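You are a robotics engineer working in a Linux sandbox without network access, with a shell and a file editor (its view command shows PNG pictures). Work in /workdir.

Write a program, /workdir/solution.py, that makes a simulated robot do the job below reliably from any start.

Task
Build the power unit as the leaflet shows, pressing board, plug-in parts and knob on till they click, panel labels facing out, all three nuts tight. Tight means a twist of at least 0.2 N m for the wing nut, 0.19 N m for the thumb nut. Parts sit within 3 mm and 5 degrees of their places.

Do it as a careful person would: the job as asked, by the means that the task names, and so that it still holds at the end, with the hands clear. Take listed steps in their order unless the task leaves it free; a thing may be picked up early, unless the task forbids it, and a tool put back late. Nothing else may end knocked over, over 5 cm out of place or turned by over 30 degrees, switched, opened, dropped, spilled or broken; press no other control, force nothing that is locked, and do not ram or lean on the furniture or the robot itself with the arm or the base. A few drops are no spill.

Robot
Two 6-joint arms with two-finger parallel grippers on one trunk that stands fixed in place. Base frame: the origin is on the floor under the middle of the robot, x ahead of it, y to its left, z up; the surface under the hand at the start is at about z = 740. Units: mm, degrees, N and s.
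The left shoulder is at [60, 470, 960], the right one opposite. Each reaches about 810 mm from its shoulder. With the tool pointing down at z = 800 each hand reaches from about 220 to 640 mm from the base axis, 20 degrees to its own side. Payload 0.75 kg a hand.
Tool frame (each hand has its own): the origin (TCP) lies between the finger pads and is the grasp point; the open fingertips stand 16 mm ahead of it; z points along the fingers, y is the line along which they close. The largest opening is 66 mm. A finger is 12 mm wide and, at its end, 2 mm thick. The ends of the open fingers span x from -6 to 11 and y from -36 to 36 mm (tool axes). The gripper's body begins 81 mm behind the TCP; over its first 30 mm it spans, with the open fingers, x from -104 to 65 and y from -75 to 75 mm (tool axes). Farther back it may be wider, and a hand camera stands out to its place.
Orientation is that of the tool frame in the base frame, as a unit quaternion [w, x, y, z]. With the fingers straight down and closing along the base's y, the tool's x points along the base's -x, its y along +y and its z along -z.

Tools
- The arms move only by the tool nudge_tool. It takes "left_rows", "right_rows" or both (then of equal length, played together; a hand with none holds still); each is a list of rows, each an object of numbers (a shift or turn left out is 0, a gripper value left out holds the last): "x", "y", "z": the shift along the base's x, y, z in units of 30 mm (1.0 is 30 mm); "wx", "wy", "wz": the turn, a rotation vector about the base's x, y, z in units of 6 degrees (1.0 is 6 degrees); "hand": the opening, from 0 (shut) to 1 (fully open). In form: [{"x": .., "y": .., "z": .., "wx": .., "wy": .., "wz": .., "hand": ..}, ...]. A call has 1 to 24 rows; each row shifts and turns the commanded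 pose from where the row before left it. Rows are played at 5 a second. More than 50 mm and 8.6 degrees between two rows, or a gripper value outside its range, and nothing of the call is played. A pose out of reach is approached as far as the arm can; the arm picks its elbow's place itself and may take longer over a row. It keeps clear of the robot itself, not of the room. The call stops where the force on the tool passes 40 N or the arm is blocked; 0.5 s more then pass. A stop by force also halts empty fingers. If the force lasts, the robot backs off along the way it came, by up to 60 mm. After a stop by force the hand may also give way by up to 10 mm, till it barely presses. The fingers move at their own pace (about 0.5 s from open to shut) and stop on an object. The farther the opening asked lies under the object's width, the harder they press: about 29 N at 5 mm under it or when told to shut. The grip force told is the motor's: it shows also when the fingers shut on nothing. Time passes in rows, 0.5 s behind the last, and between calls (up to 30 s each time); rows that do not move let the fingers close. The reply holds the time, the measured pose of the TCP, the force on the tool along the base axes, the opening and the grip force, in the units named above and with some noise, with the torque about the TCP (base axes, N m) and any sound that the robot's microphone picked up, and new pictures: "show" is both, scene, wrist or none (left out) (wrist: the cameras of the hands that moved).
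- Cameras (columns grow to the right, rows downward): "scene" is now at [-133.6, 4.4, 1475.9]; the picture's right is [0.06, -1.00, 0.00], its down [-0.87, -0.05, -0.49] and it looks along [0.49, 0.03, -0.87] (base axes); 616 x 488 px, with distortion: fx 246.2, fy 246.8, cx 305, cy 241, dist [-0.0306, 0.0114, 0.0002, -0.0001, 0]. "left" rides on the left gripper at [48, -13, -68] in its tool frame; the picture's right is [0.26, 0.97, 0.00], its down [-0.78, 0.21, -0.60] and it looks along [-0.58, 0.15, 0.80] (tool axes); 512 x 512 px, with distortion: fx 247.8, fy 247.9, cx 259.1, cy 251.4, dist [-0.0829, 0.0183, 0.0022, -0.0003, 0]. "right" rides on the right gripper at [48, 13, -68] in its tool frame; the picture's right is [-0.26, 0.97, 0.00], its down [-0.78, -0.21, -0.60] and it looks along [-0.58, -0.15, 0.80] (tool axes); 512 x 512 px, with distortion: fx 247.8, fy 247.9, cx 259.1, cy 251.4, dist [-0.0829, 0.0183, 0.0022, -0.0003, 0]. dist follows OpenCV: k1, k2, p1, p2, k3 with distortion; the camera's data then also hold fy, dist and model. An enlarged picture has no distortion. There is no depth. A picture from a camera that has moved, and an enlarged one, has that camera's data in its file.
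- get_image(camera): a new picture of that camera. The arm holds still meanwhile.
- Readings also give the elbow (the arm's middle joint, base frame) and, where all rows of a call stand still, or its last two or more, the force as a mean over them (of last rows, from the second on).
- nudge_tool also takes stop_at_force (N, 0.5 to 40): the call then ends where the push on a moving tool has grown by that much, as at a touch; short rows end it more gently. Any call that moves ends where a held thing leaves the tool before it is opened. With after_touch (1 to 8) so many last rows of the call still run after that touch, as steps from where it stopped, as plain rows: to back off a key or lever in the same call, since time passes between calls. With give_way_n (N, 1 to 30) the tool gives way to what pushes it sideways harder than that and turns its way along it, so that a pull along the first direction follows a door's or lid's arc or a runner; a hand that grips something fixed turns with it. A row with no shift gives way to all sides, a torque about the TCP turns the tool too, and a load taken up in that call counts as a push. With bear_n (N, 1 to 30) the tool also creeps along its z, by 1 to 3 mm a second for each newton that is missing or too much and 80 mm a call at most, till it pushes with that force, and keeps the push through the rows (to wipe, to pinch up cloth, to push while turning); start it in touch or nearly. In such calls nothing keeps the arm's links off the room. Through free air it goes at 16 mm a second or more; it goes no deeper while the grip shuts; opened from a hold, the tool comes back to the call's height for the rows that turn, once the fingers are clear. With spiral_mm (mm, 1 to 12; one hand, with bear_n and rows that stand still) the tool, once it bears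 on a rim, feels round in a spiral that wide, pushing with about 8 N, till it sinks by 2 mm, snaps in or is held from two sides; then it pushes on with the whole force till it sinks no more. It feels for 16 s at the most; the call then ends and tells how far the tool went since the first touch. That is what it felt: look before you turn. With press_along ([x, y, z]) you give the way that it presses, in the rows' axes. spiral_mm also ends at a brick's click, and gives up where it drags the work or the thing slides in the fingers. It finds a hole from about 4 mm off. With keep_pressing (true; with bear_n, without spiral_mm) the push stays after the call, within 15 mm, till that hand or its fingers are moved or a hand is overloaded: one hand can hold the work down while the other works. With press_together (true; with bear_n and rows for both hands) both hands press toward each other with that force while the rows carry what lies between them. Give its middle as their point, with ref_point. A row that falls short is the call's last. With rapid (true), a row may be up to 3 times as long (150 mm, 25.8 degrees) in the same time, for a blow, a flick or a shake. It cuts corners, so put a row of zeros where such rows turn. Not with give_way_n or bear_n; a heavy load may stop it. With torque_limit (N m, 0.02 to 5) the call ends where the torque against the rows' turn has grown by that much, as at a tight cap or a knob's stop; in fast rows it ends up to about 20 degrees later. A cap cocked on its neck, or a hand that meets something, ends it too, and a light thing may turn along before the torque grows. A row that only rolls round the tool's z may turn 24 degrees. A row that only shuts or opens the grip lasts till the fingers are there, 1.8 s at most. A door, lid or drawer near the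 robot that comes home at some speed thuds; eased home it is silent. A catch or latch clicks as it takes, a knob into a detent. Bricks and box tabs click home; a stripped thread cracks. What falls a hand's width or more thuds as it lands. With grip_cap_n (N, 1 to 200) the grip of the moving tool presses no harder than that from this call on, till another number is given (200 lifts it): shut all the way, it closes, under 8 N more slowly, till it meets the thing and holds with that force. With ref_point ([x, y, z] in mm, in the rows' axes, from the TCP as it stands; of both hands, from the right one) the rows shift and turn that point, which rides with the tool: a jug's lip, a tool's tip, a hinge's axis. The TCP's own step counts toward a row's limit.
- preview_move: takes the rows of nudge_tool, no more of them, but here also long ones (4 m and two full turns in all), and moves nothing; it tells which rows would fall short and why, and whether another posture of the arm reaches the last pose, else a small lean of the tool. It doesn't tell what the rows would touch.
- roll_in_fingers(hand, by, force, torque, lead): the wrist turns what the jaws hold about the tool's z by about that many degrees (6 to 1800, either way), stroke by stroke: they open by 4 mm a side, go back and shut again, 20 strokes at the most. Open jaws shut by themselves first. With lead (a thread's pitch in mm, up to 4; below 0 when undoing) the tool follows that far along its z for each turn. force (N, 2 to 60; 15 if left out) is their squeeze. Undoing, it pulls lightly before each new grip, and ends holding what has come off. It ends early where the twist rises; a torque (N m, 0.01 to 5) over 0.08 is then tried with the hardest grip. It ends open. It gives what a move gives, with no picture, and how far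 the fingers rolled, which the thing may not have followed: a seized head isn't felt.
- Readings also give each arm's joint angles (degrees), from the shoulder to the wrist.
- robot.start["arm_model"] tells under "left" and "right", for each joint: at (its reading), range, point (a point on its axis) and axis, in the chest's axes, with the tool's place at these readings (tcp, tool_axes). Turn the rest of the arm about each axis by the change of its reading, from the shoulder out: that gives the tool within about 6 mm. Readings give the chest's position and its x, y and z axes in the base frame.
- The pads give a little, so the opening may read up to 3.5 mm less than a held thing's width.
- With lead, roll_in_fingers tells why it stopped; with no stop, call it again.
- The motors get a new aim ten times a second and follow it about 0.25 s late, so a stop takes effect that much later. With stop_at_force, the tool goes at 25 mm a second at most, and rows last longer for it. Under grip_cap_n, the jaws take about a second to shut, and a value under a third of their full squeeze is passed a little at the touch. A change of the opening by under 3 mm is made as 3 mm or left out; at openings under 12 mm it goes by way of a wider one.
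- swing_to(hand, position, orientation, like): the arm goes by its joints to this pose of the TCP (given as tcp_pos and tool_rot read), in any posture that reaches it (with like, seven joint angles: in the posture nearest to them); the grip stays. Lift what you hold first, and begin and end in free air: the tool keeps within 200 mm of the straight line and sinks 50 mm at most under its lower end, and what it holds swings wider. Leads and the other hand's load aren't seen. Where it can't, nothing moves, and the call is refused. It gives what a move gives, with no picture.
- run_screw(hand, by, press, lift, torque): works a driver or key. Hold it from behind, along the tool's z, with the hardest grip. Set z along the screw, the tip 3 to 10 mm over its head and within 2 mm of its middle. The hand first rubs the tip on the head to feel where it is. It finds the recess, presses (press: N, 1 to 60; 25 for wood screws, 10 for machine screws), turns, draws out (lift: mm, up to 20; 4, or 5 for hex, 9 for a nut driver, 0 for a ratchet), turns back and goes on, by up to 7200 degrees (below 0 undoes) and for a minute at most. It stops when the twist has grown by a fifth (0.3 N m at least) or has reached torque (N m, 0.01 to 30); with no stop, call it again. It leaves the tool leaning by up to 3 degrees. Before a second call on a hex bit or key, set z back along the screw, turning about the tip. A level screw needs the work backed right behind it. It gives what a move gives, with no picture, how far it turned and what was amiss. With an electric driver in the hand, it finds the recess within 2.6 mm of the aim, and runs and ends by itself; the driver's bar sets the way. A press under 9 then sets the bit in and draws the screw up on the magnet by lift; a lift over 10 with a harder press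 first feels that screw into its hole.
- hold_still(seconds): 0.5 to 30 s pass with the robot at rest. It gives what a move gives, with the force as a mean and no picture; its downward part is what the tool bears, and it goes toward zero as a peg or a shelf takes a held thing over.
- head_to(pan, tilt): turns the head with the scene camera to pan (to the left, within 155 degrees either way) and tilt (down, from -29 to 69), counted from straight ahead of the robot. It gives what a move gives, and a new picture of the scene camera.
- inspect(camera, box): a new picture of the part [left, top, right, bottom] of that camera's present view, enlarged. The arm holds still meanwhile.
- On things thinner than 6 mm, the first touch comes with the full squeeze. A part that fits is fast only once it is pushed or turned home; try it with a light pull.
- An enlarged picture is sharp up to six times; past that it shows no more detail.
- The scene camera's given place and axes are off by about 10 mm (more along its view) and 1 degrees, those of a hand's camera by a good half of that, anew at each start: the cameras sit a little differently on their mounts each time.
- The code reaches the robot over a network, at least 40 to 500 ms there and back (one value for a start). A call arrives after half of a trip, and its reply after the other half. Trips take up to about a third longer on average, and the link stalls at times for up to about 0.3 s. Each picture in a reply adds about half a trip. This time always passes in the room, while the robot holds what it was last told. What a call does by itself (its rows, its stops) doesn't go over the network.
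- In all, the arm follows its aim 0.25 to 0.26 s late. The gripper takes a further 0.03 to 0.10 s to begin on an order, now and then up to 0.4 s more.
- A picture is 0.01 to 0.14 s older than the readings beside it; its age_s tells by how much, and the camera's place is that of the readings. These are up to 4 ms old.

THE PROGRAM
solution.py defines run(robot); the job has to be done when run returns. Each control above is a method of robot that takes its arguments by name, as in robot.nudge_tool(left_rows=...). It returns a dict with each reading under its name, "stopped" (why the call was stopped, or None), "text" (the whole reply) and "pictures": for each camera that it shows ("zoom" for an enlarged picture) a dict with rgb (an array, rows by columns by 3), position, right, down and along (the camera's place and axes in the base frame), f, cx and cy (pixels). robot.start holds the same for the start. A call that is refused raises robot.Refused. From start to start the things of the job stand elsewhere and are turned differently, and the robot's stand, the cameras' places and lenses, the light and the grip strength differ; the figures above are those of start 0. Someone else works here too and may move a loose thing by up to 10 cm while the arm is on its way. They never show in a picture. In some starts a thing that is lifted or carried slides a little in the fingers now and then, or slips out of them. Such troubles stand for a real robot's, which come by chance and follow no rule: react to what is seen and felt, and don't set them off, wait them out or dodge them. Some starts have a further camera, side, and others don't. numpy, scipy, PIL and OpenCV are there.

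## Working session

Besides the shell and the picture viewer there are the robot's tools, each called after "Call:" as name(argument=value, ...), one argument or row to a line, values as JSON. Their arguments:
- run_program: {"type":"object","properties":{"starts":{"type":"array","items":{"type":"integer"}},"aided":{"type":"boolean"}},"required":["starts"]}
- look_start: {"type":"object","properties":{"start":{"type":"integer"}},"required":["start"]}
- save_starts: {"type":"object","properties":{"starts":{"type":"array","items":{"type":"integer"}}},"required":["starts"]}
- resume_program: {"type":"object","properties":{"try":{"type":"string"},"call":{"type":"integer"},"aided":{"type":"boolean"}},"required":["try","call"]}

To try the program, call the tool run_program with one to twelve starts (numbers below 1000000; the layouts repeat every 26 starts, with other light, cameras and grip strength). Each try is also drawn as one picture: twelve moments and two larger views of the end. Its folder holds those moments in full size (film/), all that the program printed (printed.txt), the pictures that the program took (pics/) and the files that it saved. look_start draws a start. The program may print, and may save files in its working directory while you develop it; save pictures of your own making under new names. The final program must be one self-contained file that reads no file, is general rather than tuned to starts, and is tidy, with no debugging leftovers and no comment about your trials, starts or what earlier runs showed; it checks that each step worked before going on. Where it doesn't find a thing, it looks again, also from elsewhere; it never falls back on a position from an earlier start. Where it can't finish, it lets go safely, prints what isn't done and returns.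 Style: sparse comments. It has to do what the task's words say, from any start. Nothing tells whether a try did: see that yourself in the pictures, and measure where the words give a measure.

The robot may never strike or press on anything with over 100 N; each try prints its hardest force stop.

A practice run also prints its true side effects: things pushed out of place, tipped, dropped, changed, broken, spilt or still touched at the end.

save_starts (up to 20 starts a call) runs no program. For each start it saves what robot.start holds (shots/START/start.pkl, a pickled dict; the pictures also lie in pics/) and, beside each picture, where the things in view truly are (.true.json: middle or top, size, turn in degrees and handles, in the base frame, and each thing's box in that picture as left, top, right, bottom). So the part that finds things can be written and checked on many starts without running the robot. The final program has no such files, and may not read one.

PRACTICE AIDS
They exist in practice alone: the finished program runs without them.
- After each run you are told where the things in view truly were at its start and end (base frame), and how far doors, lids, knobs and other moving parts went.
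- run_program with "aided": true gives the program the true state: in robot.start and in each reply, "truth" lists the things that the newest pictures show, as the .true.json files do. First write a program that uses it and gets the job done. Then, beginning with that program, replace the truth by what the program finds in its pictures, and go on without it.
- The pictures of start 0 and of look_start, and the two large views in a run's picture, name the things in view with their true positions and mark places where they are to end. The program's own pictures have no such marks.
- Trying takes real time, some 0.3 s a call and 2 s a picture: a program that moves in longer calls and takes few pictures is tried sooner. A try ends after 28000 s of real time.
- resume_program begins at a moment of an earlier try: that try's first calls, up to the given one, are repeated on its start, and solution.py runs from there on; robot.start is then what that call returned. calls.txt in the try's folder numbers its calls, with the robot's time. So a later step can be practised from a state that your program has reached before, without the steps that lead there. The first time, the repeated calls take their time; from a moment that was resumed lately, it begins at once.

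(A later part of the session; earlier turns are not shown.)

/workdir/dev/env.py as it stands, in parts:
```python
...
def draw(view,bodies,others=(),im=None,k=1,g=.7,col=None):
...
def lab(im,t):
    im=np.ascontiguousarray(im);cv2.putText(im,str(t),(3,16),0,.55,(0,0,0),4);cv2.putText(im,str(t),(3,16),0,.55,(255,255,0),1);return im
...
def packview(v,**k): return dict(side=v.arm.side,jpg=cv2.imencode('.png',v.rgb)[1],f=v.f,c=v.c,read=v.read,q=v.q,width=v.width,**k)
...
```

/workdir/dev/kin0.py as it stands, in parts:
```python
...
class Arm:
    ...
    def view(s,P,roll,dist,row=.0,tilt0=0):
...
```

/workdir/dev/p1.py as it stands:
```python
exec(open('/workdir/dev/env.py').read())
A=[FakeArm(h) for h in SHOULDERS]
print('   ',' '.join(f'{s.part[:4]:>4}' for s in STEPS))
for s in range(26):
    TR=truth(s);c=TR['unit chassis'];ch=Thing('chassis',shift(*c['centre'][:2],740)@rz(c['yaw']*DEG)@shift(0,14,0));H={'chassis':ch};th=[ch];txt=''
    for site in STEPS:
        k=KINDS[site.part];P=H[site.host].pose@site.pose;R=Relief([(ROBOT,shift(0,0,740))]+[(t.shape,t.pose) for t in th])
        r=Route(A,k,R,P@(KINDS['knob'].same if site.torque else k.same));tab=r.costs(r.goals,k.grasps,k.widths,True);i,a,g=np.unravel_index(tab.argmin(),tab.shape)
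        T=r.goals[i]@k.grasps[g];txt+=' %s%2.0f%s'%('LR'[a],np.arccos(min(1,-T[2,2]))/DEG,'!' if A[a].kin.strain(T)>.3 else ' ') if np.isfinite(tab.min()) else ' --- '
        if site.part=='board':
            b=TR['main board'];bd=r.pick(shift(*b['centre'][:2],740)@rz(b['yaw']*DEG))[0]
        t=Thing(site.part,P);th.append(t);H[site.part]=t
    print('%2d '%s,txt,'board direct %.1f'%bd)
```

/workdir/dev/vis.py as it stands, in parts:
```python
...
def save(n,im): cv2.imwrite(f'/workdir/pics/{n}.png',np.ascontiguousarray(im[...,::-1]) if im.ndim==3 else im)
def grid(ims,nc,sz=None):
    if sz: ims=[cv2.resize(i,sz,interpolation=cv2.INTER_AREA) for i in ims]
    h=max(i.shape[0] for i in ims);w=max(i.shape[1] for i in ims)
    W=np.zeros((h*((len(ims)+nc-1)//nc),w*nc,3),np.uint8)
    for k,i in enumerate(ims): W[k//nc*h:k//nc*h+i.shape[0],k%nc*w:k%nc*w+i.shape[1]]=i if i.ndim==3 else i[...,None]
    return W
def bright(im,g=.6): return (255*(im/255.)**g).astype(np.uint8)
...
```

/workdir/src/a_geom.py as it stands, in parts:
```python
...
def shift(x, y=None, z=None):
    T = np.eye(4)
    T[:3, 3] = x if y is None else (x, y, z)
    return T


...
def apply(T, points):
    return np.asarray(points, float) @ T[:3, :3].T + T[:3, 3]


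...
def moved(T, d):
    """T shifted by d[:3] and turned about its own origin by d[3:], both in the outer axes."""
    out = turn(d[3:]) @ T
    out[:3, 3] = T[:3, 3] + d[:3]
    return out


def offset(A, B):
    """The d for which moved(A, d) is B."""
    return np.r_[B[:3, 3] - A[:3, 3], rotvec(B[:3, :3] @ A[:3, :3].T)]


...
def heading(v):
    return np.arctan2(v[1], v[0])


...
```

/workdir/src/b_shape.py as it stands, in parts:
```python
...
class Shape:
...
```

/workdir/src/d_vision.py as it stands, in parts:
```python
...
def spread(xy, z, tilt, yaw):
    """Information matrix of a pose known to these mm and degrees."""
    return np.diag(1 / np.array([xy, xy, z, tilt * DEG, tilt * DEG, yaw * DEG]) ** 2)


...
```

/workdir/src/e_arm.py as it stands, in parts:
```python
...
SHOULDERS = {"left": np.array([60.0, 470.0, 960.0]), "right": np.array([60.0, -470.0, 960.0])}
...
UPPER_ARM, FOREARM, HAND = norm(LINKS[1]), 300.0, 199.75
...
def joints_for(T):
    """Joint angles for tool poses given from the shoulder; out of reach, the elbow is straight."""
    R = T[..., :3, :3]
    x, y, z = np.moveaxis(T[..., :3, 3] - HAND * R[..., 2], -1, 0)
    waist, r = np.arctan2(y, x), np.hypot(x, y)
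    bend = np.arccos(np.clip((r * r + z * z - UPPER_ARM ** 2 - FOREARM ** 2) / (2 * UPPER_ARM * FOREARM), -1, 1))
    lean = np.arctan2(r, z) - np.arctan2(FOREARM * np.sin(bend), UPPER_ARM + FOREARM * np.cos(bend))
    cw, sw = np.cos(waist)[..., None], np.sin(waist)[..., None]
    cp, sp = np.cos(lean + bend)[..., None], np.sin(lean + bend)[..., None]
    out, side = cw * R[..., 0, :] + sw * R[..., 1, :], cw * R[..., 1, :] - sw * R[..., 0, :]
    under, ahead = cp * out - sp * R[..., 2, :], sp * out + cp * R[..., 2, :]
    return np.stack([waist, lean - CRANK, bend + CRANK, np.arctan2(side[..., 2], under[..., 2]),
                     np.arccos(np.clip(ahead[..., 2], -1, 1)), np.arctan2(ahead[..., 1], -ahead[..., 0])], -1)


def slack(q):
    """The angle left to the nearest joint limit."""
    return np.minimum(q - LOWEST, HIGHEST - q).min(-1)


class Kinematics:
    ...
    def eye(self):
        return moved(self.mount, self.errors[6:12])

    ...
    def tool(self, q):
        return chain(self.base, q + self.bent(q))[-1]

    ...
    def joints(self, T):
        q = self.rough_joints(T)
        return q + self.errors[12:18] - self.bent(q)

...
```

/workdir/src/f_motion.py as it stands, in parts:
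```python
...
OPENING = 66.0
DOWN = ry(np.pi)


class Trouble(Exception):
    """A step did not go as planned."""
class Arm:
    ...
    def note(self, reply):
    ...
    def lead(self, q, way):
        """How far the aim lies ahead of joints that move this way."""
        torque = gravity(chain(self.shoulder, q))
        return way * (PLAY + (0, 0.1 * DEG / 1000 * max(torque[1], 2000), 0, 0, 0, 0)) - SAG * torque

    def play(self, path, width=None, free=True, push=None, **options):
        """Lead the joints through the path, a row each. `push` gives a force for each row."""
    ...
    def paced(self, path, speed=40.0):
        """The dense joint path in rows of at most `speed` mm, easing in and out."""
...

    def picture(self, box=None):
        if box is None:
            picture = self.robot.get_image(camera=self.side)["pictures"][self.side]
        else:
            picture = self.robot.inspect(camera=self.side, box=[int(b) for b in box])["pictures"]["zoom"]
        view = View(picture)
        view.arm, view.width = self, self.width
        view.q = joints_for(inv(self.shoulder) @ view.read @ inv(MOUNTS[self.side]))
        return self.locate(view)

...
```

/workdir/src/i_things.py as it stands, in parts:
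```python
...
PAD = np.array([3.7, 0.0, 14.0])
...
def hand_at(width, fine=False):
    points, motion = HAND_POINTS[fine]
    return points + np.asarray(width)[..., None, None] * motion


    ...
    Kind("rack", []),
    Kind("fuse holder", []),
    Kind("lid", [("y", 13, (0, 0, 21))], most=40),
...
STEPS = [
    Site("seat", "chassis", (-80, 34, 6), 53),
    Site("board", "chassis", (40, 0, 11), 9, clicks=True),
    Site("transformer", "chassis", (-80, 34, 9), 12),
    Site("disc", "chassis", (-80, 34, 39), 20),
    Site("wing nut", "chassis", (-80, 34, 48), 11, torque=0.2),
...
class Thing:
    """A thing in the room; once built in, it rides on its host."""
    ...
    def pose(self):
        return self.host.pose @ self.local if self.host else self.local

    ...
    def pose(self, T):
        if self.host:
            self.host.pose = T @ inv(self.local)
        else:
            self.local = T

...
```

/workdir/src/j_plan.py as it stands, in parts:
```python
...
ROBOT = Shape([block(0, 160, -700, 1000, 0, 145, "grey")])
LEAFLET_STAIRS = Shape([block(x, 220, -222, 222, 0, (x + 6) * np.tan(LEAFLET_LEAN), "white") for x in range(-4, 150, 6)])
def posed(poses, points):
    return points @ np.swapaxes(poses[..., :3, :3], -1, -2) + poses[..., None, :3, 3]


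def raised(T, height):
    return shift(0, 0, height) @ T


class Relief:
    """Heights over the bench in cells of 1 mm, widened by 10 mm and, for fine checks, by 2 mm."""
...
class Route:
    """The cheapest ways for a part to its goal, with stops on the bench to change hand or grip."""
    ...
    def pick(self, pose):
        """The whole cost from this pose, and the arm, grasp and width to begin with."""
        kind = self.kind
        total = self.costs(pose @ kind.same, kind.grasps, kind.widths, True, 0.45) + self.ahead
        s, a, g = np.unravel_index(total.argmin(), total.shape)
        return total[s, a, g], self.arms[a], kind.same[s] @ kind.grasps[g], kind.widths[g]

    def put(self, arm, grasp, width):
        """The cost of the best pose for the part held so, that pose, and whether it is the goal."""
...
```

```bash
cd /workdir && python3 - <<'EOF'
p='/workdir/src/e_arm.py';s=open(p).read()
s=s.replace("/ (2 * UPPER_ARM * FOREARM), -1, 1))","/ (2 * UPPER_ARM * FOREARM), -1, 0.985))").replace("out of reach, the elbow is straight","out of reach, the elbow is nearly straight")
open(p,'w').write(s)
p='/workdir/src/f_motion.py';s=open(p).read()
s=s.replace('''DOWN = ry(np.pi)
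''','''DOWN = ry(np.pi)
PARK = np.array([0, -20, 115, 0, 85, 0]) * DEG
''')
s=s.replace('''    def picture(self, box=None):''','''    def follow(self, path, width=None, speed=40.0):
        if self.play(self.paced(path, speed), width):
            raise Trouble("the arm was stopped on its way")

    def swing(self, q, width=None):
        self.follow(np.linspace(self.q, q, 20), width)

    def line(self, start, end, step):
        d = offset(start, end)
        n = int(max(norm(d[:3]) / step, norm(d[3:]) / (6 * DEG))) + 1
        return [self.kin.joints(moved(start, d * k / n)) for k in range(1, n + 1)]

    def slide(self, T, speed=12.0, width=None):
        if self.play(self.line(self.tool, T, speed), width):
            raise Trouble("the hand was stopped")

    def miss(self, T, points):
        """How far sideways these points of the tool are from where T puts them."""
        return norm((apply(T, points) - apply(self.tool, points))[..., :2], axis=-1).max()

    def lower(self, T, points, within):
        """Comes down on T in shrinking steps, so that the joints' friction stays the same."""
        for attempt in range(3):
            if attempt:
                self.slide(raised(T, 6))
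            height = self.tool[2, 3] - T[2, 3]
            for stop in (14, 4, 1.5):
                if height > 2 * stop and (stop == 4 or self.miss(T, points) > within * (1 if stop < 4 else 3)):
                    self.slide(raised(T, stop))
            self.slide(T, 4)
            if self.miss(T, points) < within:
                break

    def travel(self, T, relief, width=None, load=np.zeros((0, 3))):
        """Takes the hand and its load over everything to T."""
        points = np.vstack([hand_at(self.width), hand_at(width or 0), load])
        ends = np.array([self.q, self.kin.joints(T)])
        drawn_in = np.where((1, 0, 0, 0, 0, 1), ends, PARK)
        for straight, corners in ((True, ends), (False, ends), (False, [ends[0], *drawn_in, ends[1]])):
            way = [q for a, b in zip(corners, corners[1:])
                   for q in np.linspace(a, b, 3 + int((abs(b - a) * (30, 30, 25, 12, 12, 8)).max()))]
            poses = np.array([self.kin.tool(q) for q in way])
            if straight:
                poses[:, :3, 3] = np.linspace(poses[0, :3, 3], T[:3, 3], len(poses))
            lift = np.maximum(relief.lift(posed(poses, points)) + 16, 0)
            z = np.pad(poses[:, 2, 3] + np.minimum(lift, 170), 1)
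            z = np.max([z[2:], z[1:-1], z[:-2]], 0)
            poses[:, 2, 3] = np.minimum(np.maximum.accumulate(z), np.maximum.accumulate(z[::-1])[::-1])
            path = np.array([self.q, *self.line(self.tool, poses[0], 15), *map(self.kin.joints, poses[1:]),
                             *self.line(poses[-1], T, 15)])
            if lift.max() < 170 and slack(path).min() > -4 * DEG and abs(np.diff(path, axis=0)).max() < 25 * DEG:
                break
        if poses[0, 2, 3] > self.tool[2, 3] + 25:
            start = len(self.line(self.tool, poses[0], 15))
            self.follow(path[:start + 1], speed=25)
            path = np.vstack([self.q, path[start:]])
        self.follow(path, width, 30 if len(load) else 40)

    def close_view(self, points, margin):
        """An enlarged picture of these points and `margin` mm around them."""
        lens = self.robot.start["pictures"][self.side]
        p = apply(inv(self.tool @ self.kin.eye), points)
        p[:, 2] = np.maximum(p[:, 2], 0.6 * norm(p[:, :2], axis=1))
        K = np.array([[lens["f"], 0, lens["cx"]], [0, lens["f"], lens["cy"]], [0, 0, 1]])
        pixels = np.clip(cv2.projectPoints(p, 0 * UP, 0 * UP, K, np.array(lens.get("dist", [0] * 5), float))[0][:, 0], 0, 512)
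        half = np.clip(np.ptp(pixels, axis=0).max() / 2 + margin * lens["f"] / p[:, 2].mean(), 55, 256)
        middle = np.clip((pixels.min(0) + pixels.max(0)) / 2, half, 512 - half)
        return self.picture([*(middle - half), *(middle + half)] if half < 215 else None)

    def picture(self, box=None):''')
open(p,'w').write(s)
EOF
cat > dev/harness.py <<'EOF'
# dev harness: logging + overlays. exec'd by solution.py
exec(open('/workdir/dev/env.py').read())
import traceback
LOG=open('log.txt','w',buffering=1);NOW=[0,0];os.makedirs('v',exist_ok=True)
def fmt(a):
    if isinstance(a,(float,np.floating)): return '%.2f'%a
    if isinstance(a,np.ndarray): return '['+' '.join('%.1f'%x for x in a.ravel())+']'
    return str(a)
def log(*a): print('%d %.0f'%tuple(NOW),*map(fmt,a),file=LOG)
class Spy:
    def __init__(s,r): s.r=r;s.start=r.start;s.Refused=r.Refused;s.truth=None
    def __getattr__(s,n):
        def f(**k):
            x=getattr(s.r,n)(**k);NOW[0]+=1;NOW[1]=x.get('time',NOW[1])
            if x.get('truth'): s.truth=x['truth']
            t=[l for l in x['text'].split('\n') if l and not l.startswith(('time','left_','right_','chest','head pan'))]
            if t and n not in('inspect','get_image'): log('  TEXT',' | '.join(t)[:400])
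            return x
        return f
_pic=Arm.picture
def pic(s,box=None):
    v=_pic(s,box);v.n=NOW[0];pickle.dump(packview(v),open(f'v/{v.n}.pkl','wb'));return v
Arm.picture=pic
def snap(view,bodies,others,text):
    cv2.imwrite(f'v/{view.n}.jpg',lab(draw(view,bodies,[*others,*view.hand]),f'{view.n} {text}')[...,::-1])
EOF
cat > dev/sheet.py <<'EOF'
import sys,glob,cv2,os;sys.path.insert(0,'/workdir/dev')
from vis import *
d=sorted(glob.glob(f'/workdir/runs/*{sys.argv[1]}'))[-1];sz=int(sys.argv[2]);N=sorted(int(os.path.basename(f)[:-4]) for f in glob.glob(d+'/v/*.pkl'));ims=[]
for a in sys.argv[3:]:
    lo,hi=map(int,(a+'-'+a).split('-')[:2])
    for n in N:
        if lo<=n<=hi:
            if os.path.exists(f'{d}/v/{n}.jpg'): ims.append(cv2.imread(f'{d}/v/{n}.jpg')[...,::-1])
            else: im=bright(cv2.imdecode(pickle.load(open(f'{d}/v/{n}.pkl','rb'))['jpg'],1),.7);cv2.putText(im,str(n),(3,20),0,.7,(255,255,0),2);ims.append(im)
save('c1',grid(ims,min(len(ims),1600//sz),(sz,sz)));print(len(ims))
EOF
cat > solution.py <<'EOF'
exec(open('/workdir/dev/harness.py').read())
def run(robot):
  try: main(Spy(robot))
  except Exception: log(traceback.format_exc())
def main(robot):
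    A={s:Arm(robot,s) for s in SHOULDERS}
    for h,(m,e) in pickle.load(open('/workdir/dev/cal18.pkl','rb')).items(): A[h].kin.mount,A[h].kin.errors=m,e
    F=pickle.load(open('/workdir/dev/found18.pkl','rb'));room=[(ROBOT,shift(0,0,740)),(LEAFLET_STAIRS,F[0][1])];TH=[Thing(n,T) for n,T in F[1:]];D={t.name:t for t in TH}
    TH+=[Thing('fuse',D['fuse holder'].pose@shift(0,y,8)) for y in(-18,18)]+[Thing(n+' panel',D['rack'].pose@shift(0,y,4)) for n,y in(('front',-20),('rear',20))];ch=D['chassis']
    bodies=lambda *w:[(t.shape,t.pose) for t in TH if t not in w]
    A['right'].swing(PARK);a=A['left'];unit_=[ch]
    def hover(T,R,w,load=np.zeros((0,3)),least=35):
        a.travel(raised(T,max(least,R.lift(apply(T,np.vstack([hand_at(w or a.width),load])))+10)),R,w,load)
    for site in [STEPS[i] for i in (0,1,2,3,10,14,16,18)]:
        th=min([t for t in TH if t.name==site.part and not t.host],key=lambda t:norm(t.middle-SHOULDERS['left']));k=th.kind;R=Relief(room+bodies(th));host=D[site.host]
        r=Route([a],k,R,host.pose@site.pose@k.same);c,_,G,w=r.pick(th.pose);log('==',th.name,c)
        if site.torque: G=G@shift(3,0,0)
        hover(th.pose@G,R,min(66,w+12))
        v=a.close_view(apply(th.pose,th.shape.corners),14);f=fit(v,th.shape,th.pose,spread(6,.7,.7,12),bodies(th),search=10);log('sight',f.score,offset(th.pose,f.pose)*U);snap(v,[(th.shape,f.pose)],bodies(th),th.name);th.pose=f.pose
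        T=th.pose@G;a.lower(T,PAD,.7);log('at',offset(T,a.tool)*U);a.play([a.q]*3,0,free=False);log('grip',a.width,a.reply['left_grasp_force'],offset(T,a.tool)*U)
        held=inv(a.tool)@th.pose;a.slide(raised(a.tool,R.lift(apply(th.pose,k.hull))+15),8);log('up',a.width)
        c,P,fin=r.put(a,inv(held),w);sym=inv(host.pose@site.pose)@P;hover(P@inv(held),R,None,apply(held,k.hull),site.entry+20)
        for rep in range(2):
            v=a.close_view(apply(a.tool@held,th.shape.corners),8);B=np.kron(np.eye(2),v.tool[:3,:3]);pr=B@np.diag(1/np.array([3,.5,1,1.5*DEG,6*DEG,4*DEG])**2)@B.T
            f=fit(v,th.shape,v.tool@held,pr,bodies(th),search=4);log('held',f.score,offset(held,inv(v.tool)@f.pose)*U,a.width);snap(v,[(th.shape,f.pose)],bodies(th),'held');held=inv(v.tool)@f.pose;th.pose=f.pose
            v=a.picture();sh=Shape([s.at(inv(ch.pose)@t.pose) for t in unit_ for s in t.shape.solids]);b=host.pose@site.pose
            f=fit(v,sh,shift(*ch.pose[:2,3],740)@rz(heading(ch.pose[:,0])),spread(2,1,.4,1),bodies(*unit_),catch=2.5,start=ch.pose);snap(v,[(sh,f.pose)],bodies(*unit_),'host')
            if f.score>.5: ch.pose=f.pose
            log('host',f.score,f.count,offset(b,host.pose@site.pose)*U)
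            T=host.pose@site.pose@sym@inv(held);a.lower(raised(T,site.entry+(12,3)[rep]),apply(held,k.hull if not k.round else 0*UP),(1.2,.6)[rep]);log('at',offset(T@held,a.tool@held)*U)
        h=site.entry+3;a.heard=''
        while h>-3:
            h2=h-(2 if h<8 or h>site.entry-5 else min(12,h-6));a.play(a.line(raised(T,h),raised(T,h2),3),free=False);h=h2;e=offset(T@held,a.tool@held)*U;log('  sink',h,e,a.force)
            if e[2]-h>5: break
        if site.clicks and e[2]<site.entry+1:
            for N in (5,10,15,20,25,30):
                if 'click' in a.heard: break
                a.play([a.goal]*2,free=False,push=[-N*UP]*2);log('  push',N,offset(T@held,a.tool@held)*U,a.force,a.width)
        if site.torque:
            for i in range(3):
                a.note(robot.roll_in_fingers(hand='left',by=1080,lead=1.5,torque=.25));log('  roll',offset(T@held,a.tool@held)*U,a.force,a.width);a.close_view(apply(T@held,th.shape.corners),18)
            a.aim=a.q+a.lead(a.q,0);a.goal=a.q
        a.play([a.q]*2);a.play([a.q]*2,min(66,w+8));log('open',offset(T@held,a.tool@held)*U);a.slide(raised(a.tool,35))
        v=a.close_view(apply(T@held,th.shape.corners),14);f=fit(v,th.shape,T@held,spread(3,3,3,3),bodies(th),search=4);log('check',f.score,offset(T@held,f.pose)*U);snap(v,[(th.shape,f.pose)],bodies(th),'check')
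        th.host=host;th.local=site.pose@sym
        if th.name in('board','lid'): unit_.append(th)
EOF
python3 -c "exec(open('dev/env.py').read())"
```

```text
(no output)
```

Call:
run_program(
  starts=[18],
  aided=true,
)

```text
start 18: the program ran to its end; ended at 587 s after 325 calls; force stops 0; side effects: none; picture: runs/020_start18/film.png
truly, at the start (base frame, mm): unit chassis middle [485.0, 267.0, 781.0], turned -83.0 degrees; white transformer seat middle [249.0, 358.0, 747.0], turned 154.0 degrees; ring transformer middle [286.0, 263.0, 755.0], turned -88.0 degrees; clamp disc middle [205.0, -28.0, 744.0], turned 129.0 degrees; case fan middle [617.0, -126.0, 765.0], turned 140.0 degrees; white front panel middle [490.0, 555.0, 775.0], turned -90.0 degrees; black rear panel middle [530.0, 555.0, 775.0], turned -90.0 degrees; unit lid middle [332.0, 626.0, 753.0], turned 112.0 degrees; main board middle [491.0, 15.0, 752.0], turned -84.0 degrees; blue capacitor middle [303.0, 119.0, 752.0], turned -13.0 degrees; blue capacitor middle [371.0, 19.0, 752.0], turned -64.0 degrees; yellow choke middle [543.0, -244.0, 751.0], turned -172.0 degrees; red relay middle [304.0, -66.0, 751.0], turned -142.0 degrees; black heat sink middle [600.0, 26.0, 756.0], turned -86.0 degrees; white fuse middle [276.0, 25.0, 755.0], turned -90.0 degrees; white fuse middle [312.0, 25.0, 755.0], turned -90.0 degrees
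truly, at the end (base frame, mm): unit chassis middle [483.0, 267.0, 781.0], turned -83.0 degrees; white transformer seat middle [522.0, 353.0, 753.0], turned 140.0 degrees; ring transformer middle [521.0, 353.0, 764.0], turned -117.0 degrees; clamp disc middle [522.0, 352.0, 783.0], turned 78.0 degrees; case fan middle [617.0, -126.0, 765.0], turned 140.0 degrees; white front panel middle [423.0, 259.0, 777.0], turned -83.0 degrees; black rear panel middle [530.0, 555.0, 775.0], turned -90.0 degrees; unit lid middle [498.0, 268.0, 821.0], turned -84.0 degrees; main board middle [502.0, 229.0, 764.0], turned -83.0 degrees; blue capacitor middle [303.0, 119.0, 752.0], turned -13.0 degrees; blue capacitor middle [371.0, 19.0, 752.0], turned -64.0 degrees; yellow choke middle [543.0, -244.0, 751.0], turned -172.0 degrees; red relay middle [304.0, -66.0, 751.0], turned -142.0 degrees; black heat sink middle [600.0, 26.0, 756.0], turned -86.0 degrees; white fuse middle [499.0, 186.0, 766.0], turned -83.0 degrees; white fuse middle [312.0, 25.0, 755.0], turned -90.0 degrees
```

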